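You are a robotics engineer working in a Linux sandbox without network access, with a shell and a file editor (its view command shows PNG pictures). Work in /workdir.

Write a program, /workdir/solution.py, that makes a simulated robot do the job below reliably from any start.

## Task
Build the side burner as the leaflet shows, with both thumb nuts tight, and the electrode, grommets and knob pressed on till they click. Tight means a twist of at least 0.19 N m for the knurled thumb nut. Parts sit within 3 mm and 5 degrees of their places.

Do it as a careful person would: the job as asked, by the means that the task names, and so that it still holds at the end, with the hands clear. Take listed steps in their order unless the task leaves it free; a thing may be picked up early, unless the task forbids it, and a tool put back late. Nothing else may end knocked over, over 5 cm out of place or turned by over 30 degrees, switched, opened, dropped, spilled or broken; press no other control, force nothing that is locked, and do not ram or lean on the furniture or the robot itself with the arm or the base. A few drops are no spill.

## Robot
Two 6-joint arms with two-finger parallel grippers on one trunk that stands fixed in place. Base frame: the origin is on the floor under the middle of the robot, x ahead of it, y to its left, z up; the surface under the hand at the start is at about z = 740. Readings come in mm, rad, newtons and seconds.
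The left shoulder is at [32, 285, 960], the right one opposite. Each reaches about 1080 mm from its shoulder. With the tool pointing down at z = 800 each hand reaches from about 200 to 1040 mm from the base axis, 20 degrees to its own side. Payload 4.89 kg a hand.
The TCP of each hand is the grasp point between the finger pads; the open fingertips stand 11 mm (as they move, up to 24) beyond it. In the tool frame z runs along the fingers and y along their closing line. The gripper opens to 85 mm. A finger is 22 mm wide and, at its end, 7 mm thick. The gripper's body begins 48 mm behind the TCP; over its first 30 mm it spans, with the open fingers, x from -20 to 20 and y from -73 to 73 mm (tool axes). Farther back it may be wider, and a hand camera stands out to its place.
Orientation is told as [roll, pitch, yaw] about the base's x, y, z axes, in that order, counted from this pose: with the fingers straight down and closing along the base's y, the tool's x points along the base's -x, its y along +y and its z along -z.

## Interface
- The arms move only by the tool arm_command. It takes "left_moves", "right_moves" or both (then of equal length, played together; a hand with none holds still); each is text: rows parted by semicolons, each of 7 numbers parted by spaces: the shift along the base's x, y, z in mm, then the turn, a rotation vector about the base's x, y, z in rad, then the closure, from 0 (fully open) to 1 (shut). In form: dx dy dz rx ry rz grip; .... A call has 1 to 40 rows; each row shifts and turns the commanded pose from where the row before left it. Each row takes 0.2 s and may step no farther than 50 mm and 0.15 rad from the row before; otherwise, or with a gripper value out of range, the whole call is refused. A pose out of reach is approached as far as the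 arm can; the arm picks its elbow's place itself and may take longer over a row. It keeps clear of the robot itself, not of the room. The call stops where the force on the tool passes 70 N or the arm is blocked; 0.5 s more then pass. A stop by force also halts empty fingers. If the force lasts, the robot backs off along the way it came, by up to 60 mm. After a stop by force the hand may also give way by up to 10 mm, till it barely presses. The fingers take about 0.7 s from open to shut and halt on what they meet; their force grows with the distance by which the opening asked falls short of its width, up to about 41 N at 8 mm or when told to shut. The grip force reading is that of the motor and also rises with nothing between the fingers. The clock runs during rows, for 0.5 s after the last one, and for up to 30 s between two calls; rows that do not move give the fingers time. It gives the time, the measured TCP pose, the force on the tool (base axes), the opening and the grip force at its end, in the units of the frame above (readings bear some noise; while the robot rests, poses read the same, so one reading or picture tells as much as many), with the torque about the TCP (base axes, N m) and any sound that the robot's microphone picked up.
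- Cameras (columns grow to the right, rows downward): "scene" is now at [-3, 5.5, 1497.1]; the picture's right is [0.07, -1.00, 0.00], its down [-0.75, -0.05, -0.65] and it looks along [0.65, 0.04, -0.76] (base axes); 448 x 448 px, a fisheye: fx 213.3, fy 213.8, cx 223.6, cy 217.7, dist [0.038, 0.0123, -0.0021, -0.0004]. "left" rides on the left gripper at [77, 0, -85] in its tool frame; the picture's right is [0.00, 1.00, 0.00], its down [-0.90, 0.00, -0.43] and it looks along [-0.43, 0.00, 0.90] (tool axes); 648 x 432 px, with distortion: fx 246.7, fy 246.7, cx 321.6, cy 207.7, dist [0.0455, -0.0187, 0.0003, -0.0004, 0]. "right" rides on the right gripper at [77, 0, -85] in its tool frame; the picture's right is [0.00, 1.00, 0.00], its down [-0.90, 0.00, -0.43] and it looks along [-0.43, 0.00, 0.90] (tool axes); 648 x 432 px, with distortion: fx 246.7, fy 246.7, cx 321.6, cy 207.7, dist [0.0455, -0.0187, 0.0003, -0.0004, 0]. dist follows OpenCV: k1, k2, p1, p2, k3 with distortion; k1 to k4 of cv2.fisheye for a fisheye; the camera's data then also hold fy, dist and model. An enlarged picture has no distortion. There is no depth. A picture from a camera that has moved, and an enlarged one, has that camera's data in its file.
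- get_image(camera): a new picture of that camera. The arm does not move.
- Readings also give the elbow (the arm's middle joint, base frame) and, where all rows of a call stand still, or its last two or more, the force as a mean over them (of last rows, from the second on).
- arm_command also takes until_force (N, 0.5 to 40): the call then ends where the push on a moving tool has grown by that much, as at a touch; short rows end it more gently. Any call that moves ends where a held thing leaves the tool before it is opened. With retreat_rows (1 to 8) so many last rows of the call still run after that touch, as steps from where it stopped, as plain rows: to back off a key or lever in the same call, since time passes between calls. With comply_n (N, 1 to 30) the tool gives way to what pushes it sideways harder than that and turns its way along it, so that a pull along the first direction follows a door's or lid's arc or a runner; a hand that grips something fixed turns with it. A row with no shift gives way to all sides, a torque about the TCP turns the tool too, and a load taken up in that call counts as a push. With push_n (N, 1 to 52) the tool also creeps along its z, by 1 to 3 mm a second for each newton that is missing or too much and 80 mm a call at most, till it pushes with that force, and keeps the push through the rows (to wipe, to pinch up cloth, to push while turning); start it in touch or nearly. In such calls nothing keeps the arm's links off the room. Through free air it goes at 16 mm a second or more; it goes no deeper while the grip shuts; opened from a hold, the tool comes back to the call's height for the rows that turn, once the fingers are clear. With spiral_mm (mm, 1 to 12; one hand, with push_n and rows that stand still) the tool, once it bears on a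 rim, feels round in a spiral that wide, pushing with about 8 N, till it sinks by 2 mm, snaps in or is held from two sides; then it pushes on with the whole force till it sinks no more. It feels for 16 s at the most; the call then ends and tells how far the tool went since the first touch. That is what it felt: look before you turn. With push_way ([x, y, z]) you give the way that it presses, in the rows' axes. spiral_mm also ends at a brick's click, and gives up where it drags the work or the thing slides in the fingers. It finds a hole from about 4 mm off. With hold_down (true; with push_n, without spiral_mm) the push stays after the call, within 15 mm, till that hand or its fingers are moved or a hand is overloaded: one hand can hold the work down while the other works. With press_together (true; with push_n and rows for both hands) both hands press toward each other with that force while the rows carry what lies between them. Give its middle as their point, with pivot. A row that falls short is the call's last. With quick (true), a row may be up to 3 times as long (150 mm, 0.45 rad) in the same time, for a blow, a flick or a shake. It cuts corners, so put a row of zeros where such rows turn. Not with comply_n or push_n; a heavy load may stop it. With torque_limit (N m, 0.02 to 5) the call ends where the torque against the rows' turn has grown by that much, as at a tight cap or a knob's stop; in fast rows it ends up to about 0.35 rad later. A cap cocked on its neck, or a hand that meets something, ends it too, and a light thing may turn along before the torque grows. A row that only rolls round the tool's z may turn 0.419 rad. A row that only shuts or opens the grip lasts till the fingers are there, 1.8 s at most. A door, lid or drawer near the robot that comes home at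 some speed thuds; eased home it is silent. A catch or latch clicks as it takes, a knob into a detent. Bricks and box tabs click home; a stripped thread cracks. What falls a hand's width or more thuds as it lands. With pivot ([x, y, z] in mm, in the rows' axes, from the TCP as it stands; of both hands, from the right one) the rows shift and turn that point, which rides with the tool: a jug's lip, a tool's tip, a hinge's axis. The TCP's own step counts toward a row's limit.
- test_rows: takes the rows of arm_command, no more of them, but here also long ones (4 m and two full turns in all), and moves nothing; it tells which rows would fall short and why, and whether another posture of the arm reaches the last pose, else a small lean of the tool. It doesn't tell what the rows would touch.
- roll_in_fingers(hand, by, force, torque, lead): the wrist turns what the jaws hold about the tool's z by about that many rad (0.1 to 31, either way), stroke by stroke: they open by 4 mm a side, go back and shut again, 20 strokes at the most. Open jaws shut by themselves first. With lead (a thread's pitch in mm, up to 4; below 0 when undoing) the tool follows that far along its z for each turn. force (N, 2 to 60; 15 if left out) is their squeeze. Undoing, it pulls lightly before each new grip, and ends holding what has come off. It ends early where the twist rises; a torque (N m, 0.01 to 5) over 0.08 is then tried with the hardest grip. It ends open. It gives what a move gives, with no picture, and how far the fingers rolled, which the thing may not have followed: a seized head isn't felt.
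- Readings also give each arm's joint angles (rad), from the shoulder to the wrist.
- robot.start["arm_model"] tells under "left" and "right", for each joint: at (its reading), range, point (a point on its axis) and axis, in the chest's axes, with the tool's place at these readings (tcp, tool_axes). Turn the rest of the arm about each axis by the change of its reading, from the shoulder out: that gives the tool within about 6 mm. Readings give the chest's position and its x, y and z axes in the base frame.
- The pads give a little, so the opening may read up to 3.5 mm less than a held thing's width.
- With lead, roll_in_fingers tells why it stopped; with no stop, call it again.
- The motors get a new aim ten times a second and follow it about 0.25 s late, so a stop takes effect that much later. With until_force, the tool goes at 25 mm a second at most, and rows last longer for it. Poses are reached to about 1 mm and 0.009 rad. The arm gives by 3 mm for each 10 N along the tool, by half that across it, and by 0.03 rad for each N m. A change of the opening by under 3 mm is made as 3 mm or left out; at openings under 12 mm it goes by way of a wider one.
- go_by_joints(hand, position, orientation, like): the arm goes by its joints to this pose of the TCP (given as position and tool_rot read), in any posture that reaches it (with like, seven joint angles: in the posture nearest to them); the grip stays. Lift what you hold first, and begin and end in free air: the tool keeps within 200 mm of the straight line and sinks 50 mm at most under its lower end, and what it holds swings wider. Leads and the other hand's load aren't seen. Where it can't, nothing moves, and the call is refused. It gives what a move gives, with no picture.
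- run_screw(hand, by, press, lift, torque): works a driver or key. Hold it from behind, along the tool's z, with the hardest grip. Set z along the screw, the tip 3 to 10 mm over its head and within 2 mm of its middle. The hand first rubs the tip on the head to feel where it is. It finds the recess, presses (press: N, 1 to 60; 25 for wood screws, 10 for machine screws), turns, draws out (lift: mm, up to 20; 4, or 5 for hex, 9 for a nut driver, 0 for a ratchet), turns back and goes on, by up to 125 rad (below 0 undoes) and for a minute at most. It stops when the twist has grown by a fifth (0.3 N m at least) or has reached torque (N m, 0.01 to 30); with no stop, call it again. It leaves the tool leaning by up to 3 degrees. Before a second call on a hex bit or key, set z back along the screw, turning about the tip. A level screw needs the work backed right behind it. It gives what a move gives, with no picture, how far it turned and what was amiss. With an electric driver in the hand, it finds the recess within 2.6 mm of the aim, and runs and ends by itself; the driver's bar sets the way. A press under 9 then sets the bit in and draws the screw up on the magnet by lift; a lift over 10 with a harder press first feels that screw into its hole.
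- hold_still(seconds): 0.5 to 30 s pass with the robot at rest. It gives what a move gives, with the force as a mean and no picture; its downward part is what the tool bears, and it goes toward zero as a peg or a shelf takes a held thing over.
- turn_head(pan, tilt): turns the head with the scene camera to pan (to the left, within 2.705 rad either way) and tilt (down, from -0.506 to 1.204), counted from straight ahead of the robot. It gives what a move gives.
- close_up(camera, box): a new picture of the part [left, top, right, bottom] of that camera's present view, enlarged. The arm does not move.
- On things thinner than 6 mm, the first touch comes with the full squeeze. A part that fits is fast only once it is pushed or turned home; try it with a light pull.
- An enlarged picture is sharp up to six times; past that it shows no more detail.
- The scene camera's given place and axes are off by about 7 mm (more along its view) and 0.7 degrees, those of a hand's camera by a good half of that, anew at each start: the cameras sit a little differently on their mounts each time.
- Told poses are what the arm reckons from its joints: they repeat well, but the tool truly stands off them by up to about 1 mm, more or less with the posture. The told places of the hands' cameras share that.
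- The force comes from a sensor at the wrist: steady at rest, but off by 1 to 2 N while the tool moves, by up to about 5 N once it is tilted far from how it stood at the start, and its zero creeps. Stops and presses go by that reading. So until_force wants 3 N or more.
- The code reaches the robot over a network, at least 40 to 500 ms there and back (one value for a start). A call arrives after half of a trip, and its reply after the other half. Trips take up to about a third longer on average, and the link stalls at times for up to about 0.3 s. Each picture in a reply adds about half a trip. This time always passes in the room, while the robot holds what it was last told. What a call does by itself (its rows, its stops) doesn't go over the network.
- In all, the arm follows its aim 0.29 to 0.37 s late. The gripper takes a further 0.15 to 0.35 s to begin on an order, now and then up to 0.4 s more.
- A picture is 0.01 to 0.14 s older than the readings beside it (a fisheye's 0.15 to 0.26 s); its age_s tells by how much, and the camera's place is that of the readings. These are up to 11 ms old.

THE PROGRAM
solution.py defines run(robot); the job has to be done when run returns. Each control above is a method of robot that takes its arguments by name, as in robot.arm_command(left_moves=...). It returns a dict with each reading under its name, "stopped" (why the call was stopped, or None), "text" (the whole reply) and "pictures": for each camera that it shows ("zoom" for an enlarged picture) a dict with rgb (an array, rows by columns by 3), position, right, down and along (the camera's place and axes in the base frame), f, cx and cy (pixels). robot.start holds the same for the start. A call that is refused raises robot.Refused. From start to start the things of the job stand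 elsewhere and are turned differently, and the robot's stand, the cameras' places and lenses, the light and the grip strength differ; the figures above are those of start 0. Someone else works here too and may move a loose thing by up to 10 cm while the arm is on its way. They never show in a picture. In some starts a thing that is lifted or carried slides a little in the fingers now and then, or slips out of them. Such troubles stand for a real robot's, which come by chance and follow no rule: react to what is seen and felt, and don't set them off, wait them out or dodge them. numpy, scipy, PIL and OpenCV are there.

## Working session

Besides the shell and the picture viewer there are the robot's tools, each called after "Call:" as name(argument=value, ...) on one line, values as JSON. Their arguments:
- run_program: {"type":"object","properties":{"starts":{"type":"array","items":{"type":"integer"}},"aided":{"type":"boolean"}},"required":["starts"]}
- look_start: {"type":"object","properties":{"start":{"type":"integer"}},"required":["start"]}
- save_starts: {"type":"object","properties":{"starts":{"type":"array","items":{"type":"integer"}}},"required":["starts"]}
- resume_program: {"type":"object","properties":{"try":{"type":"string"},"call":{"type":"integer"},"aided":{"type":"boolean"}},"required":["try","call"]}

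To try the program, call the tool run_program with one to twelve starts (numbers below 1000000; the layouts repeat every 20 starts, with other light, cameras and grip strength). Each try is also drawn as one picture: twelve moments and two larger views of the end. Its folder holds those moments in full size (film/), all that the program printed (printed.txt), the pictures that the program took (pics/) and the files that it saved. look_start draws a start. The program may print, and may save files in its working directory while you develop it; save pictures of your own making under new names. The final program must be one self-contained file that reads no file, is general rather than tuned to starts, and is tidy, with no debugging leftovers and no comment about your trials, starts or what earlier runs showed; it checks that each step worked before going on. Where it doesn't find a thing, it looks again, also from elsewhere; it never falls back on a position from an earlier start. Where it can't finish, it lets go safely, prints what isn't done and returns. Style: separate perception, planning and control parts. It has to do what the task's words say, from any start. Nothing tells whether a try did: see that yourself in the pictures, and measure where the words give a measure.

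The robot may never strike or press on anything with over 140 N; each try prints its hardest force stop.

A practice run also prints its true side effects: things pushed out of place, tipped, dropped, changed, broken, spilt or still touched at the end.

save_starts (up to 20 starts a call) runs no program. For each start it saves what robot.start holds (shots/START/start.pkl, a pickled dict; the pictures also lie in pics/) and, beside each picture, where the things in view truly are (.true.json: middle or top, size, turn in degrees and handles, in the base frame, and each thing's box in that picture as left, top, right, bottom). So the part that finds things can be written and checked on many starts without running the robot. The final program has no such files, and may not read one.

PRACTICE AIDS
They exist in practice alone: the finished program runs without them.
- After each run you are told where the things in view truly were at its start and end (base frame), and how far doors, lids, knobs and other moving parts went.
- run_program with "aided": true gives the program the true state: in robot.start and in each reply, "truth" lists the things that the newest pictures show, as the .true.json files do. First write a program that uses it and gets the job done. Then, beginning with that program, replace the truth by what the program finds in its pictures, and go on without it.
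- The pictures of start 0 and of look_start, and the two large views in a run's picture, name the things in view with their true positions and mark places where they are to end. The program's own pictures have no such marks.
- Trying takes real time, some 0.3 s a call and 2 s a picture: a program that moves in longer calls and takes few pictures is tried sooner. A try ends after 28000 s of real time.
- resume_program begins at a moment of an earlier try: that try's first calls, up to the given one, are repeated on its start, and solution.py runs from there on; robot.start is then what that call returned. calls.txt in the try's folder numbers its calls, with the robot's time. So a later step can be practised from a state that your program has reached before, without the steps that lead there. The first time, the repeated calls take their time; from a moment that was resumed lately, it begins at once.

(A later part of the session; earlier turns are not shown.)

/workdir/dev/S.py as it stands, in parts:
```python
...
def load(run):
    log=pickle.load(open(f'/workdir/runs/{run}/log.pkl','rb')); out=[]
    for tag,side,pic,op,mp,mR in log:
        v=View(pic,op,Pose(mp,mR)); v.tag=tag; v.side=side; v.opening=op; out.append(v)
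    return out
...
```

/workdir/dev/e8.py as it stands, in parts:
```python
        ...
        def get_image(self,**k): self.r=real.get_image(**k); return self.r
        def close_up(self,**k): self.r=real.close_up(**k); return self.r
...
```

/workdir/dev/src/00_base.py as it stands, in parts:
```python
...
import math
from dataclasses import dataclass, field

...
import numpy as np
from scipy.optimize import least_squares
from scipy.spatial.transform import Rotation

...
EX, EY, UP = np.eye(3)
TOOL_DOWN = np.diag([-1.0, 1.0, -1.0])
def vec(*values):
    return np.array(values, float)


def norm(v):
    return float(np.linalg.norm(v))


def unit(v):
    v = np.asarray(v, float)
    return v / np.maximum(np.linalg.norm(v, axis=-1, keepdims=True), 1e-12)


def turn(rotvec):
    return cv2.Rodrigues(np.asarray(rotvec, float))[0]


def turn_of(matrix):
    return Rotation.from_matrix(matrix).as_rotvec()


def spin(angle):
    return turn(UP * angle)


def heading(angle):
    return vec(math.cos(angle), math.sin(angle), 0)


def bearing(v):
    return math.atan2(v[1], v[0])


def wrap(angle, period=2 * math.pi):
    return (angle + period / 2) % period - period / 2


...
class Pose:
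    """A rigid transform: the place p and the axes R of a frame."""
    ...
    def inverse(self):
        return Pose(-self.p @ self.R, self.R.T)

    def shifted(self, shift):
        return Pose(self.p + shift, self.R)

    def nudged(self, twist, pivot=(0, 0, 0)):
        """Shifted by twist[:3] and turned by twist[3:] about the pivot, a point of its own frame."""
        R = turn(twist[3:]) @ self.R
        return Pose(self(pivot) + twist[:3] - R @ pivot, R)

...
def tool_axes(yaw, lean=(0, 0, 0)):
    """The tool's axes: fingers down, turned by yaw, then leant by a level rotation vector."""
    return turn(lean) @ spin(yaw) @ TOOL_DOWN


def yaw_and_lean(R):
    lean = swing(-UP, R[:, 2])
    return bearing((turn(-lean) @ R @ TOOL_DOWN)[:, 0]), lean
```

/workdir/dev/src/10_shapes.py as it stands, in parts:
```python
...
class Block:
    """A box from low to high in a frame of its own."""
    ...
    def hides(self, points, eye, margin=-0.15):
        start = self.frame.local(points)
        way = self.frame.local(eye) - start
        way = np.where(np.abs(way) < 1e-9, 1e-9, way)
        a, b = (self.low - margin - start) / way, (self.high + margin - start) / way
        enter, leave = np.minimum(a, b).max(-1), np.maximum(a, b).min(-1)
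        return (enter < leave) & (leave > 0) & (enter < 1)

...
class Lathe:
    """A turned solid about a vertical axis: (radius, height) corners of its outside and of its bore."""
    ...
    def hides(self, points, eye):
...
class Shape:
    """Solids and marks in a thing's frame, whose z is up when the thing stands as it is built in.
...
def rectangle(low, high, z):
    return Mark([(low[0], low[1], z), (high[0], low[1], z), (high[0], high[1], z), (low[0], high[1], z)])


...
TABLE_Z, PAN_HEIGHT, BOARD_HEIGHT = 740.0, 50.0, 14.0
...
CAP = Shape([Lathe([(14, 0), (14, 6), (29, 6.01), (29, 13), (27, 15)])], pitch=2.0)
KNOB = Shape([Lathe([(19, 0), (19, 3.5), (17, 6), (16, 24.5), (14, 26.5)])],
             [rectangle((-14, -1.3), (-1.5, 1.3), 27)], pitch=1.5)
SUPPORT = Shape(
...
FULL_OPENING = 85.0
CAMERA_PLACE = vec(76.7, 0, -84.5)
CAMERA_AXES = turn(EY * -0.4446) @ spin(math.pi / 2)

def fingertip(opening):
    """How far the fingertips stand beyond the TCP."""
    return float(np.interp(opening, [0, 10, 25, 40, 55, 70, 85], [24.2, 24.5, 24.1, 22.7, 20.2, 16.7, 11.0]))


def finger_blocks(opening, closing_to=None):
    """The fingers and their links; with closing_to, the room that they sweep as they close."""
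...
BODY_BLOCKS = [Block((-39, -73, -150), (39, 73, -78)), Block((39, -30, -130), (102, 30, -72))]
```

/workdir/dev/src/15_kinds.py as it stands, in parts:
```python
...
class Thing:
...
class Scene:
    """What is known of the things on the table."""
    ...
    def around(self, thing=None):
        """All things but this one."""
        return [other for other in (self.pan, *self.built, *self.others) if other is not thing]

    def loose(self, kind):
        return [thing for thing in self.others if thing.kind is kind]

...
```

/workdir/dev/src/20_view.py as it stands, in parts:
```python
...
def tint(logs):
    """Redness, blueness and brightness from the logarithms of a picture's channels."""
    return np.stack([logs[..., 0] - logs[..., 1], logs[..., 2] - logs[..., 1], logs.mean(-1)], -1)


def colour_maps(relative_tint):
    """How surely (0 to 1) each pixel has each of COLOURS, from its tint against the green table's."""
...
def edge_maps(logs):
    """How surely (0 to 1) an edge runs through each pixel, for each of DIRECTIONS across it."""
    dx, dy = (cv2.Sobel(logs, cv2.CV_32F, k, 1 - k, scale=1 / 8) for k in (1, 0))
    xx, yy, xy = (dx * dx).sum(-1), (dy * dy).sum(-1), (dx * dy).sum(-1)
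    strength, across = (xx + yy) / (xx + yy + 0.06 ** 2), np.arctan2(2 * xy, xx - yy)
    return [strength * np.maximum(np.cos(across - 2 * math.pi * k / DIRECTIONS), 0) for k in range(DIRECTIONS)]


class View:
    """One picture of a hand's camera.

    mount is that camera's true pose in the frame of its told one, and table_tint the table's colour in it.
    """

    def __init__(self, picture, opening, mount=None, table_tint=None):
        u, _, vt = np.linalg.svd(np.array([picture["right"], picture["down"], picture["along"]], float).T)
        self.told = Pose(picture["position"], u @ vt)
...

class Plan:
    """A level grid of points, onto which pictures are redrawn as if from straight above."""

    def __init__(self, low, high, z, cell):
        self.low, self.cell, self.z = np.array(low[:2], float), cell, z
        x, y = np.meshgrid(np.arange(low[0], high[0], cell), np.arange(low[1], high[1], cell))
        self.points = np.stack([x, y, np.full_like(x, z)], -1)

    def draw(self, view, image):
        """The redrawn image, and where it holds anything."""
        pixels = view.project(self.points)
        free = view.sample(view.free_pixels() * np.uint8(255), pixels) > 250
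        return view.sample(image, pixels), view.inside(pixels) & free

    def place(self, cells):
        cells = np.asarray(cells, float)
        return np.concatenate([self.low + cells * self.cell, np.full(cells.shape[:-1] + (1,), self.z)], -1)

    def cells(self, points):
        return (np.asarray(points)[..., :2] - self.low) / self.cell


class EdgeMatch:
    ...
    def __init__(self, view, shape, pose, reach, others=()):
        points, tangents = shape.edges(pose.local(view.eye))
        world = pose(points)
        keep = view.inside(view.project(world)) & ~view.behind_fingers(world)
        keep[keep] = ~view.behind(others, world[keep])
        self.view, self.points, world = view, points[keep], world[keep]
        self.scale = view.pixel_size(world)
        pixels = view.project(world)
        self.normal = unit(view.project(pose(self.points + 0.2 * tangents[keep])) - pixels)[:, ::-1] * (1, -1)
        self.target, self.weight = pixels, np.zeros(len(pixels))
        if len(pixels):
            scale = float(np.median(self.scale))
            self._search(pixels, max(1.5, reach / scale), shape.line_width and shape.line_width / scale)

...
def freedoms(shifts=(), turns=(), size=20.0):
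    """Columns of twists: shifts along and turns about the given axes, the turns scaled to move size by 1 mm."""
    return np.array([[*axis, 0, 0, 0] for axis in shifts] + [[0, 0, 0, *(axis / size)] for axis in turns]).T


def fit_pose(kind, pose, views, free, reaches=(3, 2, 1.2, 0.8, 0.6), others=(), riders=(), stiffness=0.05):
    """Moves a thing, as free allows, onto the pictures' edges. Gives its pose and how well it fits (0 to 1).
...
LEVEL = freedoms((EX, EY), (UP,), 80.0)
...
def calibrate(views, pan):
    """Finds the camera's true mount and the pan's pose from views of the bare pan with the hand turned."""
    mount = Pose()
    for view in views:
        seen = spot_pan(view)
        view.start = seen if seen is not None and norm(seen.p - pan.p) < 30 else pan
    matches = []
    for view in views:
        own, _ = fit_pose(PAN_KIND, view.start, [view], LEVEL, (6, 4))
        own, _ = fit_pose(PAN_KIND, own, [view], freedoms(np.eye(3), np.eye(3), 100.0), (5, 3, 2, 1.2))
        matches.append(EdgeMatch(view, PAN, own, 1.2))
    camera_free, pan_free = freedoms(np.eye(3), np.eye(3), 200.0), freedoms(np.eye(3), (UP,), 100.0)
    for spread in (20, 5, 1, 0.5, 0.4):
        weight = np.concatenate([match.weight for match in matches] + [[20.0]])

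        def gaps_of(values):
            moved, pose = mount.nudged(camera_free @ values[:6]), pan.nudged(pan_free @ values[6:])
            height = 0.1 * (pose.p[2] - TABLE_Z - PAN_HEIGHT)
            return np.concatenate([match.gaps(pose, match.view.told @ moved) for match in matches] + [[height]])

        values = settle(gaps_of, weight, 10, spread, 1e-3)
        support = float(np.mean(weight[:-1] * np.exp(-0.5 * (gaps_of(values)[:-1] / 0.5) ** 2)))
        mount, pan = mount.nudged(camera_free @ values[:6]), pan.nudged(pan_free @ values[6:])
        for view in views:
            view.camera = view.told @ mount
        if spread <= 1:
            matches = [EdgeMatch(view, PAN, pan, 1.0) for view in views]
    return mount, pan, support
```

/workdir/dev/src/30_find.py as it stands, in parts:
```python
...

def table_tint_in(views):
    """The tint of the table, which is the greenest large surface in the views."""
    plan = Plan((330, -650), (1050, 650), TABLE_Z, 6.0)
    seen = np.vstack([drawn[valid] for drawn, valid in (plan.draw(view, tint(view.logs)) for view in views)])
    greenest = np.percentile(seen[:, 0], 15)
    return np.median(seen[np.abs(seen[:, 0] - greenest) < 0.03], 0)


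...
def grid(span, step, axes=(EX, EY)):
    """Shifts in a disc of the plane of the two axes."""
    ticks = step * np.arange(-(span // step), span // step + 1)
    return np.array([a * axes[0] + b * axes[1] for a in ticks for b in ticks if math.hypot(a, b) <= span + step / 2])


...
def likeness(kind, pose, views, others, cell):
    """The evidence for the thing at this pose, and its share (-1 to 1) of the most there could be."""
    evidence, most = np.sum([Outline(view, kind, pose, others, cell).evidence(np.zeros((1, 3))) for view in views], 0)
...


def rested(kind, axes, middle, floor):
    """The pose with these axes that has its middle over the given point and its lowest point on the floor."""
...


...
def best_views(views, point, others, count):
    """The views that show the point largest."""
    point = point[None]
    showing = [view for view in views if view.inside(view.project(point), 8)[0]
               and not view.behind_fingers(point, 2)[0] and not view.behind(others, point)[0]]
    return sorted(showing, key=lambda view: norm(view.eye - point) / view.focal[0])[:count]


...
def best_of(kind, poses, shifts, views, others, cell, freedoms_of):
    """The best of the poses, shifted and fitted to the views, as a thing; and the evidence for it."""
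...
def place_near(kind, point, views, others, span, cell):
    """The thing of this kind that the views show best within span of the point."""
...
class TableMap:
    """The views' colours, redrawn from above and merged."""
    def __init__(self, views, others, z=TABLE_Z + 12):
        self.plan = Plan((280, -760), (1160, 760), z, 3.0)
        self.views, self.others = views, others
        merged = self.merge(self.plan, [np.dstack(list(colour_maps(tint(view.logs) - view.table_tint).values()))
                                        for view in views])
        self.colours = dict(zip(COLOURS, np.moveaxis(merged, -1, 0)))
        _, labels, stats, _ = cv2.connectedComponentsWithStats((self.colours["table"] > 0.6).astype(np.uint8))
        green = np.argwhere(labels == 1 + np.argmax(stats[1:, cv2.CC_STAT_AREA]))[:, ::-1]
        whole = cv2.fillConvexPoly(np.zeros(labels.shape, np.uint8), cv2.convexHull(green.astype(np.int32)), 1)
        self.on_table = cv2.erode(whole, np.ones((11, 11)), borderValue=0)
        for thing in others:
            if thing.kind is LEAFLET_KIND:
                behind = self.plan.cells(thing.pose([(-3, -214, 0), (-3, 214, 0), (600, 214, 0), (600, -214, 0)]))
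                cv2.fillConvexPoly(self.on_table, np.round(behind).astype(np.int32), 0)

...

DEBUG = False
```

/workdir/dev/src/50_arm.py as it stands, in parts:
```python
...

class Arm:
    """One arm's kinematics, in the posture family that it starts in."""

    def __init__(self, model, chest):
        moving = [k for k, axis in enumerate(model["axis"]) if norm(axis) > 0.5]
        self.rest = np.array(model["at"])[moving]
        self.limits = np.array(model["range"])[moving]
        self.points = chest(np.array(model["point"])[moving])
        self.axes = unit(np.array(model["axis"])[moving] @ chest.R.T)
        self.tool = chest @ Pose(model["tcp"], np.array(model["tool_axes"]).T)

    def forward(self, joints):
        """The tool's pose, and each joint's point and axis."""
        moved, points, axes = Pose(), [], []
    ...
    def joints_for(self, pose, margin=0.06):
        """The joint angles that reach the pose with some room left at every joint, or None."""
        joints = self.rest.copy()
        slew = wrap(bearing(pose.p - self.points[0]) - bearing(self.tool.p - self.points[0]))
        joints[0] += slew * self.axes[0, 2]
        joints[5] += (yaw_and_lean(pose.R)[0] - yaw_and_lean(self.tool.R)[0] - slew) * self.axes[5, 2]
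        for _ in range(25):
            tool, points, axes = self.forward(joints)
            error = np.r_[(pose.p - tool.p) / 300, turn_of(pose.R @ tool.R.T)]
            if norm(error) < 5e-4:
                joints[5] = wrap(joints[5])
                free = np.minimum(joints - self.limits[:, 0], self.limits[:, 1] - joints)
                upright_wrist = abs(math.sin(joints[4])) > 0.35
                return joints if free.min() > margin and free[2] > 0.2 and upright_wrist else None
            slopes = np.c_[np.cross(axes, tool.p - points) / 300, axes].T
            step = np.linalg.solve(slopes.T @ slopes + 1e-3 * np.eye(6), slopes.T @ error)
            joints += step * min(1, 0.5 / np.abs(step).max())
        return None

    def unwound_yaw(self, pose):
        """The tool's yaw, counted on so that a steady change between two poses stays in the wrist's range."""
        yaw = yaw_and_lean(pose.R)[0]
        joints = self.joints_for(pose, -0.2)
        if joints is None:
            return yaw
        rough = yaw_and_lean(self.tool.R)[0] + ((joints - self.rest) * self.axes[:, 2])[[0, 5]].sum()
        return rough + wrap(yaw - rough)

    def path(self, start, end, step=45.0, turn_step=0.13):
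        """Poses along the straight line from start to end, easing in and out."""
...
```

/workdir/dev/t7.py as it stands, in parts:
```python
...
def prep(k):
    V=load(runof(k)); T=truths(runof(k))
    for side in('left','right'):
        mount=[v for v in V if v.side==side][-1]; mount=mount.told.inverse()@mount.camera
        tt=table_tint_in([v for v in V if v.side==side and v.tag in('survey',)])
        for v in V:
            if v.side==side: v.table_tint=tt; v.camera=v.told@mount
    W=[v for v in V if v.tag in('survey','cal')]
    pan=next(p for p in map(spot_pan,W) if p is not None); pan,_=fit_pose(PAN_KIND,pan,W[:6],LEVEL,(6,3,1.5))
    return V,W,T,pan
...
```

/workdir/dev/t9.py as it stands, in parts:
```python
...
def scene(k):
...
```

```bash
cd /workdir/dev; python - <<'EOF'
s=open('src/20_view.py').read()
old=s[s.index("class View:"):s.index("class Plan:")]
new='''class Camera:
    """The lens of a picture, at a pose of the tool. mount is its true pose in the frame of its told one."""

    def __init__(self, picture, tool, opening, mount):
        self.tool, self.told = tool, tool @ CAMERA_ON_TOOL
        self.pose = self.told @ mount
        self.focal = vec(picture["f"], picture.get("fy", picture["f"]))
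        self.middle = vec(picture["cx"], picture["cy"]) - 0.5
        self.distortion = np.array(picture.get("dist", np.zeros(5)), float)
        self.size = vec(*np.shape(picture["rgb"])[1::-1])
        self.fingers = finger_blocks(opening)

    @property
    def eye(self):
        return self.pose.p

    def project(self, points, pose=None):
        local = (pose or self.pose).local(points)
        depth = np.maximum(local[..., 2], 1e-3)
        x, y = np.clip(local[..., 0] / depth, -1.9, 1.9), np.clip(local[..., 1] / depth, -1.3, 1.3)
        k1, k2, p1, p2, k3 = self.distortion
        r2 = x * x + y * y
        stretch = 1 + r2 * (k1 + r2 * (k2 + r2 * k3))
        bent = np.stack([x * stretch + 2 * p1 * x * y + p2 * (r2 + 2 * x * x),
                         y * stretch + p1 * (r2 + 2 * y * y) + 2 * p2 * x * y], -1)
        return np.where(local[..., 2:] > 1, bent * self.focal + self.middle, -1e4)

    def pixel_size(self, points):
        return np.maximum(self.pose.local(points)[..., 2], 1) / self.focal[0]

    def inside(self, pixels, border=2):
        return ((pixels >= border) & (pixels < self.size - 1 - border)).all(-1)

    def behind_fingers(self, points, margin=1.0):
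        local, eye = self.tool.local(points), self.tool.local(self.eye)
        return np.any([block.hides(local, eye, margin) for block in self.fingers], 0)

    def behind(self, things, points):
        """Which of the points the things hide."""
        hidden = np.zeros(len(points), bool)
        way = unit(points - self.eye)
        for thing in things:
            middle = thing.middle - self.eye
            close = middle @ middle - (way @ middle) ** 2 < thing.kind.radius ** 2
            if close.any():
                hidden[close] |= thing.kind.shape.hides(thing.pose.local(points[close]), thing.pose.local(self.eye))
        return hidden

    def shows(self, points, things, border=2):
        return self.inside(self.project(points), border) & ~self.behind_fingers(points) & ~self.behind(things, points)


class View(Camera):
    """One picture of a hand's camera; table_tint is the table's colour in that camera."""

    def __init__(self, picture, opening, mount, table_tint):
        u, _, vt = np.linalg.svd(np.array([picture["right"], picture["down"], picture["along"]], float).T)
        super().__init__(picture, Pose(picture["position"], u @ vt) @ CAMERA_ON_TOOL.inverse(), opening, mount)
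        self.rgb = np.asarray(picture["rgb"])[..., :3]
        self.logs = np.log(cv2.GaussianBlur(self.rgb.astype(np.float32), (0, 0), 0.8) + 12)
        self.table_tint = table_tint
        self._cues = {}

    def colours(self):
        return colour_maps(tint(self.logs) - self.table_tint)

    def free_pixels(self, margin=3.0):
        """A mask of the pixels that the gripper doesn't cover."""
        mask = np.ones(self.rgb.shape[:2], np.uint8)
        for block in self.fingers:
            skin = Block(block.low - margin, block.high + margin).skin(12)
            pixels = self.project(self.tool(skin))
            pixels = pixels[pixels[:, 0] > -1e4]
            cv2.fillConvexPoly(mask, cv2.convexHull(np.round(pixels).astype(np.int32)), 0)
        return mask

    def sample(self, image, pixels):
        flat = np.asarray(pixels, np.float32).reshape(-1, pixels.shape[-2], 2)
        found = cv2.remap(image, flat, None, cv2.INTER_LINEAR, borderMode=cv2.BORDER_REPLICATE)
        return found.reshape(pixels.shape[:-1] + image.shape[2:])

    def cues(self, grain):
        """Maps (-1 to 1) of the edges in each direction and of each colour, and their pixels to a cell, near grain."""
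        grain = 2 ** max(0, round(2 * math.log2(grain)) / 2)
        if grain not in self._cues:
            small = cv2.resize(self.rgb.astype(np.float32), None, fx=1 / grain, fy=1 / grain,
                               interpolation=cv2.INTER_AREA)
            logs = np.log(cv2.GaussianBlur(small, (0, 0), 0.7) + 12)
            maps = np.dstack([*edge_maps(logs), *colour_maps(tint(logs) - self.table_tint).values()])
            self._cues[grain] = np.pad(2 * maps - 1, ((1, 1), (1, 1), (0, 0)))
        return self._cues[grain], grain


'''
s=s.replace(old,new)
s=s.replace('''        keep = view.inside(view.project(world)) & ~view.behind_fingers(world)
        keep[keep] = ~view.behind(others, world[keep])
''','''        keep = view.shows(world, others)
''')
s=s.replace("view.camera = view.told @ mount","view.pose = view.told @ mount")
open('src/20_view.py','w').write(s)

s=open('src/10_shapes.py').read()
s=s.replace('''CAMERA_PLACE = vec(76.7, 0, -84.5)
CAMERA_AXES = turn(EY * -0.4446) @ spin(math.pi / 2)''','''CAMERA_ON_TOOL = Pose((76.7, 0, -84.5), turn(EY * -0.4446) @ spin(math.pi / 2))''')
s=s.replace('''KNOB = Shape([Lathe([(19, 0), (19, 3.5), (17, 6), (16, 24.5), (14, 26.5)])],
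             [rectangle((-14, -1.3), (-1.5, 1.3), 27)], pitch=1.5)''','''KNOB_TOP = 26.5   # its pointer runs along -x
KNOB = Shape([Lathe([(19, 0), (19, 3.5), (17, 6), (16, 24.5), (14, KNOB_TOP)])], pitch=1.5)''')
open('src/10_shapes.py','w').write(s)

s=open('src/30_find.py').read()
s=s.replace('''[np.dstack(list(colour_maps(tint(view.logs) - view.table_tint).values()))
                                        for view in views])''','''[np.dstack(list(view.colours().values())) for view in views])''')
s=s.replace('''    point = point[None]
    showing = [view for view in views if view.inside(view.project(point), 8)[0]
               and not view.behind_fingers(point, 2)[0] and not view.behind(others, point)[0]]
''','''    showing = [view for view in views if view.shows(point[None], others, 8)[0]]
''')
s=s.replace('''DEBUG = False
''','''def with_pointer(pose, views):
    """A knob's pose, turned about its axis as its red pointer shows; None where that isn't seen."""
    spots = grid(13, 0.25)
    points = pose(spots + UP * KNOB_TOP)
    red = np.zeros(len(spots))
    for view in views:
        if unit(view.eye - points[0]) @ pose.axis > 0.4:
            red += view.sample(view.colours()["red"], view.project(points)[None])[0] * ~view.behind_fingers(points)
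    stripe = spots[red > 0.5 * max(red.max(), 0.8)]
    if len(stripe) < 120:
        return None
    along = np.linalg.eigh(np.cov(stripe.T))[1][:, -1]
    outward = unit(stripe.mean(0))
    return pose @ Pose(R=spin(bearing(-(along * np.sign(along @ outward) + outward))))


def examine(thing, views, others):
    """The thing as close views show it near its supposed place; None if it isn't there."""
    kind = thing.kind
    if kind is GUARD_KIND:
        pose, support = fit_pose(kind, thing.pose, views, LEVEL, (7, 4, 2, 1), others)
        return Thing(kind, pose, support) if support > 0.45 else None
    found = place_near(kind, thing.middle, views, others, 8, np.clip(kind.radius / 25, 0.8, 2.5))
    if found.score < 0.1:
        return None
    if kind.tumbles:
        axes = spin(bearing(found.pose.axis)) @ turn(EY * found.pose.tilt)
        found.pose = Pose(found.middle - axes @ kind.middle, axes)
    if kind is KNOB_KIND and found.pose.tilt < STEEP:
        found.pose = with_pointer(found.pose, views)
    return found if found.pose else None


def confirm(thing, view, others):
    """The level shift that brings the thing to where the view shows it; None if it isn't near its place."""
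    kind = thing.kind
    pose, support = fit_pose(kind, thing.pose, [view], freedoms((EX, EY)), (2.5, 1.5, 0.8), others, stiffness=1.0)
    seen = support - 0.3 if kind is GUARD_KIND else likeness(kind, pose, [view], others, 0.8)[1]
    if DEBUG: print('    confirm',(pose.p-thing.pose.p).round(2),round(support,2),round(seen,2))
    return pose.p - thing.pose.p if seen > 0 else None


def held_pose(thing, view):
    """Where the view shows a thing that is supposed to be in the fingers at its pose; None if it can't tell.

    Between the pads it can only have slid along them, and turned about the line on which they close.
    """
    kind, (across, closing, along) = thing.kind, view.tool.R.T
    free = freedoms((across, closing, along), (closing,), kind.radius)
    pose, support = fit_pose(kind, thing.pose, [view], free, (2.5, 1.5, 1, 0.7), stiffness=(2, 2, 2, 6))
    if kind is GUARD_KIND:
        if DEBUG: print('    held',view.tool.R.T@(pose.p-thing.pose.p),turn_of(pose.R@thing.pose.R.T)@closing,support)
        return pose if support > 0.3 else None
    evidence, share = likeness(kind, pose, [view], (), 0.6)
    pad = thing.pose.local(view.tool(UP * 18))
    turned = [thing.pose.nudged(np.r_[0, 0, 0, closing * angle], pad) for angle in np.arange(-0.6, 0.61, 0.1)]
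    slid, more = best_of(kind, turned, grid(12, 0.8, (across, along)), [view], (), 0.85, lambda _: free)
    if DEBUG: print('    held',*[(np.round(view.tool.R.T@(p(kind.middle)-thing.middle),2),round(turn_of(p.R@thing.pose.R.T)@closing,3),round(e),round(s,2)) for p,e,s in ((pose,evidence,share),(slid.pose,more,slid.score))])
    if slid.score > max(share, 0) + 0.12:
        return slid.pose
    return pose if share > -0.1 else None


def track_pan(scene, wide, close, others):
    """The pan's pose from a wide view, refined where a close view looks; None if it isn't near its place."""
    pose, support = fit_pose(PAN_KIND, scene.pan.pose, [wide], LEVEL, (6, 3, 1.5, 1), others, scene.filled)
    near, fit = fit_pose(PAN_KIND, pose, [close], freedoms((EX, EY)), (1.5, 1, 0.7), others, scene.filled, 3.0)
    if DEBUG: print('    pan',(pose.p-scene.pan.pose.p).round(2),round(pose.yaw-scene.pan.pose.yaw,4),round(support,2),(near.p-pose.p).round(2),round(fit,2))
    return near if support > 0.22 else None


DEBUG = False
''')
s=s.replace('''def table_tint_in(''','''STEEP = 0.8   # a part that tilts more than this lies rather than stands


def table_tint_in(''')
open('src/30_find.py','w').write(s)
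EOF
cat > src/60_plan.py <<'EOF'


class Room:
    """The things that a hand has to keep clear of, as points on their surfaces."""

    def __init__(self, things):
        self.points = np.vstack([thing.skin for thing in things])

    def clearance(self, tool, blocks, beneath=0.8):
        """The least distance from blocks on the tool to the things. What lies wholly beneath them doesn't count."""
        low, high = np.array([block.low for block in blocks]), np.array([block.high for block in blocks])
        upward = tool.R[2]
        lowest = tool.p[2] + np.minimum(low * upward, high * upward).sum(1).min()
        if lowest < TABLE_Z + 0.8:
            return lowest - TABLE_Z
        local = tool.local(self.points[self.points[:, 2] > lowest - beneath])
        local = local[((local > low.min(0) - 30) & (local < high.max(0) + 30)).all(1)][:, None]
        out = np.maximum(np.maximum(low - local, local - high), 0)
        return math.sqrt((out * out).sum(-1).min(initial=30.0 ** 2))

    def links_clear(self, arm, joints):
        """Whether the forearm and the wrist keep off the table and the things."""
        tool, points, _ = arm.forward(joints)
        chain = [points[2], points[3], points[4], tool(UP * -242), tool(UP * -190)]
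        balls = np.vstack([np.linspace(a, b, 5) for a, b in zip(chain, chain[1:])])
        tall = self.points[self.points[:, 2] > balls[:, 2].min() - LINK_RADIUS]
        return balls[:, 2].min() > TABLE_Z + LINK_RADIUS and cdist(tall, balls).min(initial=np.inf) > LINK_RADIUS

    def allows(self, arm, tool, blocks, clearance):
        joints = arm.joints_for(tool)
        return (joints is not None and self.clearance(tool, blocks, clearance) >= clearance
                and self.links_clear(arm, joints))

    def stance(self, arm, tool, blocks, rise):
        """The clearance of a hand that comes down by rise to this pose; 0 if the arm can't do that."""
        clearance = self.clearance(tool, blocks)
        for part in (0.3, 0.6, 1.0):
            if clearance > LEAST_CLEARANCE:
                clearance = min(clearance, self.clearance(tool.shifted(part * rise), blocks))
        if clearance > LEAST_CLEARANCE and arm.joints_for(tool.shifted(rise)) is not None:
            joints = arm.joints_for(tool)
            if joints is not None and self.links_clear(arm, joints):
                return clearance
        return 0.0

    def route(self, arm, start, end, blocks):
        """Poses that lead from start to end over or round the things, as low as may be; None if there is no way."""
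        needed = min(15.0, *(self.clearance(pose, blocks, 15) - 1 for pose in (start, end)))
        for detour, lift in itertools.product((0, 110, 220), (0, 20, 45, 75, 110, 150)):
            z = max(start.p[2], end.p[2]) + lift
            corners = [Pose((*pose.p[:2], z), pose.R) for pose in (start, end)]
            if detour:
                x = max(start.p[0], end.p[0]) - detour
                corners[1:1] = [Pose((min(pose.p[0], x), *pose.p[1:]), pose.R) for pose in corners]
            corners = [start, *(arm.within_reach(corner) for corner in corners), end]
            if None in corners:
                continue
            legs = [(a, b) for a, b in zip(corners, corners[1:]) if apart(a, b)]
            samples = [pose for a, b in legs for pose in arm.path(a, b, 12.0, 0.1)][:-1]
            if (all(self.clearance(pose, blocks, 15) >= needed for pose in samples)
                    and all(self.allows(arm, pose, blocks, 0) for pose in samples[::3])):
                return [b for _, b in legs]
        return None


def apart(a, b):
    return norm(a.p - b.p) > 0.05 or norm(turn_of(a.R @ b.R.T)) > 0.001


def hand_blocks(opening, closing_to=None):
    return finger_blocks(opening, closing_to) + BODY_BLOCKS


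def load_block(kind, hold):
    """The room that a held part takes in the tool's frame; hold is the tool's pose in the part's frame."""
    local = hold.local(kind.shape.skin)
    return Block(local.min(0), local.max(0))


def viewpoints(hand, thing, others, count):
    """Poses of the tool from which its camera sees the thing well, from count directions."""
    room, blocks = Room([thing, *others]), hand_blocks(FULL_OPENING)
    skin = thing.skin
    points = skin[skin[:, 2] >= thing.middle[2]]
    points = points[::max(1, len(points) // 60)]
    yaw = bearing(thing.middle - hand.arm.hub)
    height = 175 + 0.9 * thing.kind.radius
    options = []
    for back, side, lean in itertools.product((0, 0.35, 0.7, 1.0), (0, -0.35, 0.35), (0, 0.3, 0.6)):
        axes = tool_axes(yaw, heading(yaw - math.pi / 2) * lean)
        eye = thing.middle + height * (UP - back * heading(yaw) + side * heading(yaw + math.pi / 2))
        tool = Pose(eye - axes @ CAMERA_ON_TOOL.p, axes)
        seen = hand.camera_at(tool, FULL_OPENING).shows(points, others, 15).mean()
        options.append((seen - 0.15 * (lean + abs(back - 0.3) + 0.3 * abs(side)), eye, tool))
    chosen = {}
    for _, eye, tool in sorted(options, key=lambda option: -option[0]):
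        if all(norm(eye - other) > 0.45 * height for other in chosen.values()):
            if len(chosen) < count and room.allows(hand.arm, tool, blocks, 15):
                chosen[tool] = eye
    return list(chosen)


@dataclass(eq=False)
class Goal:
    """Where to put a part: at pose or one of its turns, with the fingers above floor, coming down from rise above."""
    pose: Pose
    turns: int
    floor: float
    rise: float
    seat: Seat = None

    @classmethod
    def of_seat(cls, seat, pan):
        pose = pan @ seat.pose
        return cls(pose, seat.turns, pose.p[2] + seat.floor, seat.depth + HOVER, seat)

    def variants(self, handle):
        level = np.eye(3) if self.pose.tilt < STEEP else handle.frame.R.T
        return [self.pose @ Pose(R=spin(2 * math.pi * k / self.turns) @ level) for k in range(self.turns)]


@dataclass(eq=False)
class Transfer:
    """One hand's way to take a thing to a goal; hold is the tool's pose in the thing's frame."""
    hand: object
    thing: Thing
    goal: Goal
    target: Pose
    hold: Pose
    width: float
    cost: float

    @property
    def opening(self):
        return opening_for(self.width)


def opening_for(width):
    return max(width + 10, 15.0)


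def run_up(tool):
    """From a grasp back to where the hand waits before it."""
    return unit(UP - tool.axis) * 65


@functools.cache
def pad_choices(low, high, length, lean):
    """Places for the middle of a fingertip's end, how much of a handle the pad then covers, and of its middle line."""
    axes = tool_axes(0, EY * lean)
    tips = np.array([(x, 0, z) for x in np.arange(-15, 15.1, 0.5) for z in np.arange(low - 15, high + 15, 0.5)])
    patch = np.array([[(x, 0, z) for z in np.linspace(low, high, 16)] for x in np.linspace(-0.5, 0.5, 5) * length])
    local = (patch - tips[:, None, None]) @ axes
    covered = (np.abs(local[..., 0]) < 10.8) & (local[..., 2] < 0) & (local[..., 2] > -34)
    aside, deep = local[..., 0].mean((1, 2)), -local[..., 2].mean((1, 2))
    return tips, covered.mean((1, 2)) * (high - low) - 0.01 * deep, covered[:, 2].mean(1) * (high - low), aside


def hold_on(handle, lean, floors, offset):
    """The tool's pose in the part's frame that covers most of the handle with the fingertips above each floor.

    floors pairs a pose of the part with a height. Also gives the length of the handle that the pads cover.
    """
    tips, cover, line, aside = pad_choices(handle.low, handle.high, max(handle.length, handle.width / 2), lean)
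    axes = tool_axes(0, EY * lean)
    merit = cover - 0.15 * np.abs(aside - offset) - (abs(offset) > 0) * np.abs(aside - offset)
    for pose, floor in floors:
        frame = pose @ handle.frame
        upward = frame.R[2]
        droop = np.abs(upward @ axes)[:2] @ (11, opening_for(handle.width) / 2 + 7)
        merit = np.where(frame.p[2] + tips @ upward - droop >= floor, merit, -np.inf)
    best = int(np.argmax(merit))
    hold = handle.frame @ Pose(tips[best] - axes[:, 2] * fingertip(handle.width), axes)
    return hold, line[best] if np.isfinite(merit[best]) else 0.0


def lean_of(axes):
    return math.acos(np.clip(-axes[2, 2], -1, 1))


def grasp_options(thing, goal):
    """Ways to hold the thing both where it is and at the goal, each with its cost; the cheapest first."""
    leans = [sign * lean for lean in (0, 0.2, 0.4, 0.52, 1.05, 1.17, 1.37) for sign in (1, -1)][1:] + [math.pi / 2]
    leans += [lean - math.copysign(math.pi, lean) for lean in leans]
    floor, options = thing.skin[:, 2].min() + 1.6, []
    steepest = 0.05 if goal.seat and goal.seat.fixing == "screw" else 1.1
    for handle in thing.kind.handles:
        target = goal.variants(handle)[0]
        for lean in leans:
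            axes = handle.frame.R @ tool_axes(0, EY * lean)
            taking, putting = thing.pose.R @ axes, target.R @ axes
            if lean_of(taking) > 1.1 or lean_of(putting) > steepest or abs(taking[2, 1]) > 0.5:
                continue
            for higher, offset in ((0, 0), (0, 5), (0, -5), (BOARD_HEIGHT, 0)):
                hold, covered = hold_on(handle, lean, [(thing.pose, floor + higher), (target, goal.floor)], offset)
                if covered >= 5:
                    cost = (5 * (lean_of(taking) + lean_of(putting)) + 8 * abs(taking[2, 1]) + handle.cost
                            + 0.5 * max(0, 10 - covered) + 0.6 * abs(offset) + 0.15 * higher)
                    options.append((cost, handle, hold))
    return sorted(options, key=lambda option: option[0])


def plan_transfer(hands, thing, goal, others):
    """The best way to take the thing to the goal in one grip; None if there is none."""
    room, best, judged = Room(others), None, {}

    def stance_cost(hand, tool, handle, rise):
        key = (hand.side, *np.round(np.r_[tool.p * 10, tool.R.ravel() * 100, rise]).astype(int))
        if key not in judged:
            clearance = room.stance(hand.arm, tool, hand_blocks(opening_for(handle.width), handle.width), rise)
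            twist = abs(wrap(yaw_and_lean(tool.R)[0] - bearing(tool.p - hand.arm.hub)))
            judged[key] = (0.25 * max(0, 8 - clearance) ** 2 + 0.15 * twist ** 2 + norm(tool.p - hand.arm.hub) / 400
                           if clearance > LEAST_CLEARANCE else np.inf)
        return judged[key]

    for cost, handle, hold in grasp_options(thing, goal):
        for hand in hands:
            if best and cost + 2 > best.cost:
                return best
            grasp = thing.pose @ hold
            so_far = cost + stance_cost(hand, grasp, handle, run_up(grasp))
            if so_far + 1 > (best.cost if best else 1e9) or hand.arm.joints_for(grasp.shifted(UP * 30)) is None:
                continue
            for target in goal.variants(handle):
                total = so_far + stance_cost(hand, target @ hold, handle, UP * goal.rise)
                if total < (best.cost if best else 1e9):
                    best = Transfer(hand, thing, goal, target, hold, handle.width, total)
    return best


def free_spots(scene, thing, count=3):
    """Roomy places on the table that both hands reach, to set a part down on."""
    points = Room(scene.around(thing)).points[::3, :2]
    inner = cv2.distanceTransform(scene.table.on_table, cv2.DIST_L2, 3) * scene.table.plan.cell
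    spots = np.array(list(itertools.product(np.arange(380, 760, 20.0), np.arange(-460, 461, 20.0), [TABLE_Z])))
    columns, rows = np.round(scene.table.plan.cells(spots)).astype(int).T
    room = np.minimum(cdist(spots[:, :2], points).min(1), inner[rows, columns] + 20) - thing.kind.radius
    merit = np.minimum(room, 90) - 0.15 * np.maximum(np.abs(spots[:, 1]) - 150, 0) - 0.02 * np.abs(spots[:, 0] - 520)
    chosen = []
    for k in np.argsort(-merit):
        if room[k] > 20 and all(norm(spots[k] - spot) > 130 for spot in chosen):
            chosen.append(spots[k])
    return chosen[:count]


def plan_step(hands, thing, seat, scene):
    """The next transfer on the thing's way to its seat: straight there, or to where it can be gripped better."""
    kind, others = thing.kind, scene.around(thing)
    final = Goal.of_seat(seat, scene.pan.pose)

    def to_seat(pose):
        only_from_upright = kind is not ELECTRODE_KIND
        if only_from_upright and pose.tilt > STEEP:
            return None
        return plan_transfer(hands, Thing(kind, pose), final, others)

    def on_table(axes, spot, turns):
        return Goal(rested(kind, axes, spot, TABLE_Z), turns, TABLE_Z + 1.6, 25.0)

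    def to_feet(pose):
        return plan_transfer(hands, Thing(kind, pose), on_table(np.eye(3), pose(kind.middle), 24), others)

    direct = to_seat(thing.pose)
    if direct and direct.cost < 26:
        return replace(direct, thing=thing)
    angles = np.arange(12) * math.pi / 6
    keyed = seat.turns < 24 and thing.pose.tilt < STEEP
    standing = [(spin(angle), 1) for angle in angles] if keyed else [(np.eye(3), 24)]
    lying = [(spin(angle) @ turn(EY * math.pi / 2), 2) for angle in angles] if kind.tumbles else []
    stages = [(lying, to_seat), (standing, to_seat)] if kind is ELECTRODE_KIND else [(standing, to_seat)]
    for choices, onward in (*stages, (lying, to_feet)):
        ways = []
        for spot in free_spots(scene, thing):
            for axes, turns in choices:
                goal = on_table(axes, spot, turns)
                then = onward(goal.pose)
                first = then and plan_transfer(hands, thing, goal, others)
                if first:
                    ways.append((first.cost + then.cost, then.cost, first))
            if ways:
                _, later, first = min(ways, key=lambda way: way[0])
                return replace(direct, thing=thing) if direct and direct.cost < later + 5 else first
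    return direct and replace(direct, thing=thing)
EOF
python - <<'EOF'
s=open('/workdir/dev/src/50_arm.py').read()
s=s.replace('''class Arm:''','''LEAST_CLEARANCE = 1.5
LINK_RADIUS = 70.0
HOVER = 22.0        # how far above its first touch a part is held for a last look
CROSSING = 290.0    # how far a hand may go over to the other one's side


class Arm:''')
s=s.replace('''        self.tool = chest @ Pose(model["tcp"], np.array(model["tool_axes"]).T)
''','''        self.tool = chest @ Pose(model["tcp"], np.array(model["tool_axes"]).T)
        self.hub = self.points[0]
        self.side = math.copysign(1, self.hub[1])
''')
s=s.replace('''        joints = self.rest.copy()
        slew = wrap(bearing(pose.p - self.points[0]) - bearing(self.tool.p - self.points[0]))''','''        if pose.p[1] * self.side < -CROSSING or norm(pose(UP * -242) - self.hub) > 980:
            return None
        joints = self.rest.copy()
        slew = wrap(bearing(pose.p - self.hub) - bearing(self.tool.p - self.hub))''')
s=s.replace('''    def unwound_yaw''','''    def within_reach(self, pose):
        """The pose, drawn toward the shoulder as far as the arm needs; None if that doesn't help."""
        inward = unit((self.hub - pose.p) * (1, 1, 0))
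        nearer = (pose.shifted(inward * distance) for distance in range(0, 200, 10))
        return next((near for near in nearer if self.joints_for(near) is not None), None)

    def unwound_yaw''')
open('/workdir/dev/src/50_arm.py','w').write(s)
s=open('/workdir/dev/src/00_base.py').read()
s=s.replace("from dataclasses import dataclass, field","from dataclasses import dataclass, replace").replace("from scipy.optimize import least_squares\n","from scipy.spatial.distance import cdist\n")
open('/workdir/dev/src/00_base.py','w').write(s)
s=open('/workdir/dev/S.py').read()
s=s.replace("View(pic,op,Pose(mp,mR))","View(pic,op,Pose(mp,mR),None)")
open('/workdir/dev/S.py','w').write(s)
s=open('/workdir/dev/t7.py').read()
s=s.replace("@mount.camera","@mount.pose").replace("v.camera=","v.pose=")
open('/workdir/dev/t7.py','w').write(s)
EOF
cat > src/70_hand.py <<'EOF'


# ======================================================================================
# Control
# ======================================================================================

class Trouble(Exception):
    """Something didn't go as planned; the step is tried anew."""


class Hand:
    """One arm with its gripper and camera. Its pose is kept in the frame of its camera's told places."""

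    def __init__(self, robot, side):
        start = robot.start
        self.robot, self.side, self.reply = robot, side, start
        self.arm = Arm(start["arm_model"][side], Pose(start["chest position"], np.array(start["chest axes"]).T))
        self.lens, self.mount, self.table_tint = start["pictures"][side], Pose(), None
        self.asked_opening = FULL_OPENING
        self.load = []
        self.first_view = View(self.lens, self.opening, self.mount, None)
        self.pose = self.first_view.tool
        self.offset = self.pose.p - self.reading("position")
        self.parking = Pose((400, self.arm.side * 540, 1020), tool_axes(0))
        self.parked = False

    def reading(self, name):
        return np.array(self.reply[f"{self.side}_{name}"], float)

    @property
    def opening(self):
        return float(self.reading("gripper_width"))

    @property
    def measured(self):
        axes = Rotation.from_euler("xyz", self.reading("tool_rot")).as_matrix() @ TOOL_DOWN
        return Pose(self.reading("position") + self.offset, axes)

    @property
    def blocks(self):
        return hand_blocks(*sorted((self.opening, self.asked_opening), reverse=True)) + self.load

    def heard(self, sound):
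        return sound in self.reply["text"]

    def follow(self, poses, **options):
        """Moves through the poses, one row each. Tells why it stopped, or None."""
        closure = min(1.0, max(0.0, 1 - self.asked_opening / FULL_OPENING))
        self.parked = False
        for first in range(0, len(poses), 40):
            rows = []
            for pose in poses[first:first + 40]:
                step = (*(pose.p - self.pose.p), *turn_of(pose.R @ self.pose.R.T), closure)
                rows.append(" ".join(f"{x:.5f}" for x in step))
                self.pose = pose
            self.reply = self.robot.arm_command(**{f"{self.side}_moves": ";".join(rows)}, **options)
            stop = self.reply["stopped"] or ("out of reach" if "out of reach" in self.reply["text"] else None)
            if stop or "push_n" in options:
                self.pose = self.measured
            if stop:
                return stop
        return None

    def move(self, *targets, speed=200.0, **options):
        poses = []
        for start, end in zip((self.pose, *targets), targets):
            poses += self.arm.path(start, end, speed * 0.2)
        return self.follow(poses, **options)

    def go(self, *targets, **options):
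        """A move that nothing should stop."""
        stop = self.move(*targets, **options)
        if stop:
            raise Trouble(f"the {self.side} hand was stopped: {stop}")

    def stay(self, rows=1, **options):
        return self.follow([self.pose] * rows, **options)

    def set_opening(self, opening):
        self.asked_opening = opening
        self.stay()

    def roll(self, **options):
        self.reply = self.robot.roll_in_fingers(hand=self.side, **options)
        self.pose, self.asked_opening = self.measured, self.opening

    def camera_at(self, tool, opening):
        return Camera(self.lens, tool, opening, self.mount)

    def look(self, points=None, border=4.0):
        """A picture; with points, an enlarged one of them."""
        if points is None:
            picture = self.robot.get_image(camera=self.side)["pictures"][self.side]
        else:
            camera = self.camera_at(self.pose, self.opening)
            pixels = camera.project(points)
            pad = border / float(camera.pixel_size(np.mean(points, 0)))
            low, high = pixels.min(0) - pad, pixels.max(0) + pad
            half = camera.size / 2 * np.clip(((high - low) / camera.size).max(), 1 / 6, 1)
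            middle = np.clip((low + high) / 2, half, camera.size - half)
            box = [int(round(x)) for x in (*(middle - half), *(middle + half))]
            picture = self.robot.close_up(camera=self.side, box=box)["pictures"]["zoom"]
        view = View(picture, self.opening, self.mount, self.table_tint)
        self.pose = view.tool
        self.offset = 0.5 * (self.offset + self.pose.p - self.reading("position"))
        return view
EOF
cat > t11.py <<'EOF'
from t9 import *
class R_: pass
def hands(k):
    r=R_(); r.start=pickle.load(open(f'/workdir/shots/{k}/start.pkl','rb')); return [Hand(r,s) for s in('left','right')]
def one(k):
    H=hands(k); sc=scene(k); V,W,T,pan=prep(k)
    S_=Scene(sc[0].pose); S_.others=sc[1:]; S_.table=TableMap(W,sc[:2]); out=f'L{k}'; t00=time.time()
    for step in STEPS:
        for seat in step:
            th=min(S_.loose(seat.kind),key=lambda t:norm(t.middle-pan(seat.pose.p)))
            if th.kind.tumbles:
                axes=spin(bearing(th.pose.axis))@turn(EY*th.pose.tilt); th.pose=Pose(th.middle-axes@th.kind.middle,axes)
            o=''
            for i in range(4):
                t0=time.time(); tr=plan_step(H,th,seat,S_)
                if tr is None: o+=' NONE'; break
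                g=th.pose@tr.hold; p=tr.target@tr.hold
                rt=Room(S_.around(th)).route(tr.hand.arm,g.shifted(UP*30),p.shifted(UP*tr.goal.rise),hand_blocks(tr.width)+[load_block(th.kind,tr.hold)])
                if tr.cost>7.5 or not tr.goal.seat or rt is None or i: o+=f" {tr.hand.side[0]}{tr.cost:.0f}({lean_of(g.R):.1f},{lean_of(p.R):.1f}){'' if rt else 'NOROUTE'}"+('' if tr.goal.seat else f'->{tr.target.p[:2].round()}T{tr.target.tilt:.1f}')+(f' {time.time()-t0:.0f}s' if time.time()-t0>4 else '')
                if tr.goal.seat: break
                th.pose=tr.target
            if o: out+=' |'+th.kind.name.split()[-1][:4]+o
            S_.others.remove(th); S_.filled.append(seat)
    return out+f'  total {time.time()-t00:.0f}s'
if __name__=='__main__':
    import multiprocessing as mp
    with mp.Pool(2) as p:
        for r in p.imap(one,[int(a) for a in sys.argv[1:]] or range(20)): print(r,flush=True)
EOF
time python t11.py
```

```text
L0 |elec l4(0.0,0.0)->[480. 100.]T1.6 6s l13(1.1,0.5) |cap NONE  total 19s
L1 |elec NONE |cap NONE  total 59s
L2 |elec r3(0.0,0.0)->[ 403. -250.]T1.6 6s r12(1.1,0.5) |cap NONE |guar r9(0.4,0.4)NOROUTE  total 22s
L3 |elec r19(0.5,1.1) |cap NONE  total 12s
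L4 |elec r14(0.5,1.1) |grom r8(0.2,0.2) |cap NONE  total 14s
L5 |nut r6(0.2,0.2)->[ 520. -140.]T0.0 5s r4(0.0,0.0) |elec r13(1.1,0.5) |grom r6(0.2,0.2)->[520. -30.]T1.6 9s r11(1.1,0.5)->[520. -20.]T0.0 r4(0.0,0.0) |grom r8(0.2,0.2) |grom r9(0.4,0.4) 4s |cap NONE |guar r10(0.4,0.4)NOROUTE  total 38s
L6 |elec r12(0.5,1.1) |cap NONE  total 12s
L7 |elec r12(1.1,0.5) |cap NONE  total 12s
L8 |elec l12(0.5,0.5)->[440.  80.]T1.6 8s l12(1.1,0.5) |cap NONE |guar r8(0.2,0.2)  total 22s
L9 |nut r4(0.0,0.0)->[624. 214.]T1.6 5s l11(0.5,1.1)->[620. 220.]T0.0 l3(0.0,0.0) |elec r5(0.0,0.0)->[630. 203.]T1.6 6s l12(0.5,1.1) |cap NONE  total 23s
L10 |elec r13(1.1,0.5) |grom r9(0.0,0.0) |grom r9(0.4,0.4) 4s |cap NONE |guar r9(0.4,0.4)NOROUTE  total 20s
L11 |elec r19(0.5,1.1) |cap NONE |knob r8(0.5,0.0)  total 13s
L12 |elec r3(0.0,0.0)->[ 480. -140.]T1.6 6s r12(1.1,0.5) |cap NONE  total 21s
L13 |nut r17(0.7,0.4)->[520. 140.]T0.0 l3(0.0,0.0) |elec r13(1.1,0.5) |cap NONE |knob r8(0.2,0.4)  total 17s
L14 |elec r13(1.1,0.5) |cap NONE  total 14s
L15 |elec r14(1.1,0.5) |cap NONE |knob r4(0.0,0.0)NOROUTE  total 13s
L16 |elec l12(0.5,1.1) |cap NONE  total 12s
L17 |nut r9(0.3,0.0)->[520. 133.]T1.6 8s l11(0.5,1.1)->[520. 140.]T0.0 l3(0.0,0.0) |elec r11(1.1,0.5) |cap NONE |guar r9(0.0,0.0)  total 22s
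L18 |elec r14(0.4,0.4)->[ 420. -120.]T1.6 8s r12(1.1,0.5) |grom r11(0.5,1.1)->[ 420. -120.]T0.0 r3(0.0,0.0) |cap NONE  total 22s
L19 |elec r5(0.0,0.0)->[530.  43.]T1.6 7s r13(1.1,0.5) |grom r4(0.0,0.0)->[520.  30.]T1.6 8s l11(0.5,1.1)->[520.  40.]T0.0 l4(0.0,0.0) |cap NONE |guar r10(0.4,0.4)NOROUTE 4s |knob l11(1.1,0.5)->[520.  93.]T1.6 24s l11(1.1,0.5)->[520.  80.]T0.0 l4(0.0,0.0)  total 60s
real	4m33.418s
user	8m7.701s
sys	0m6.126s
```

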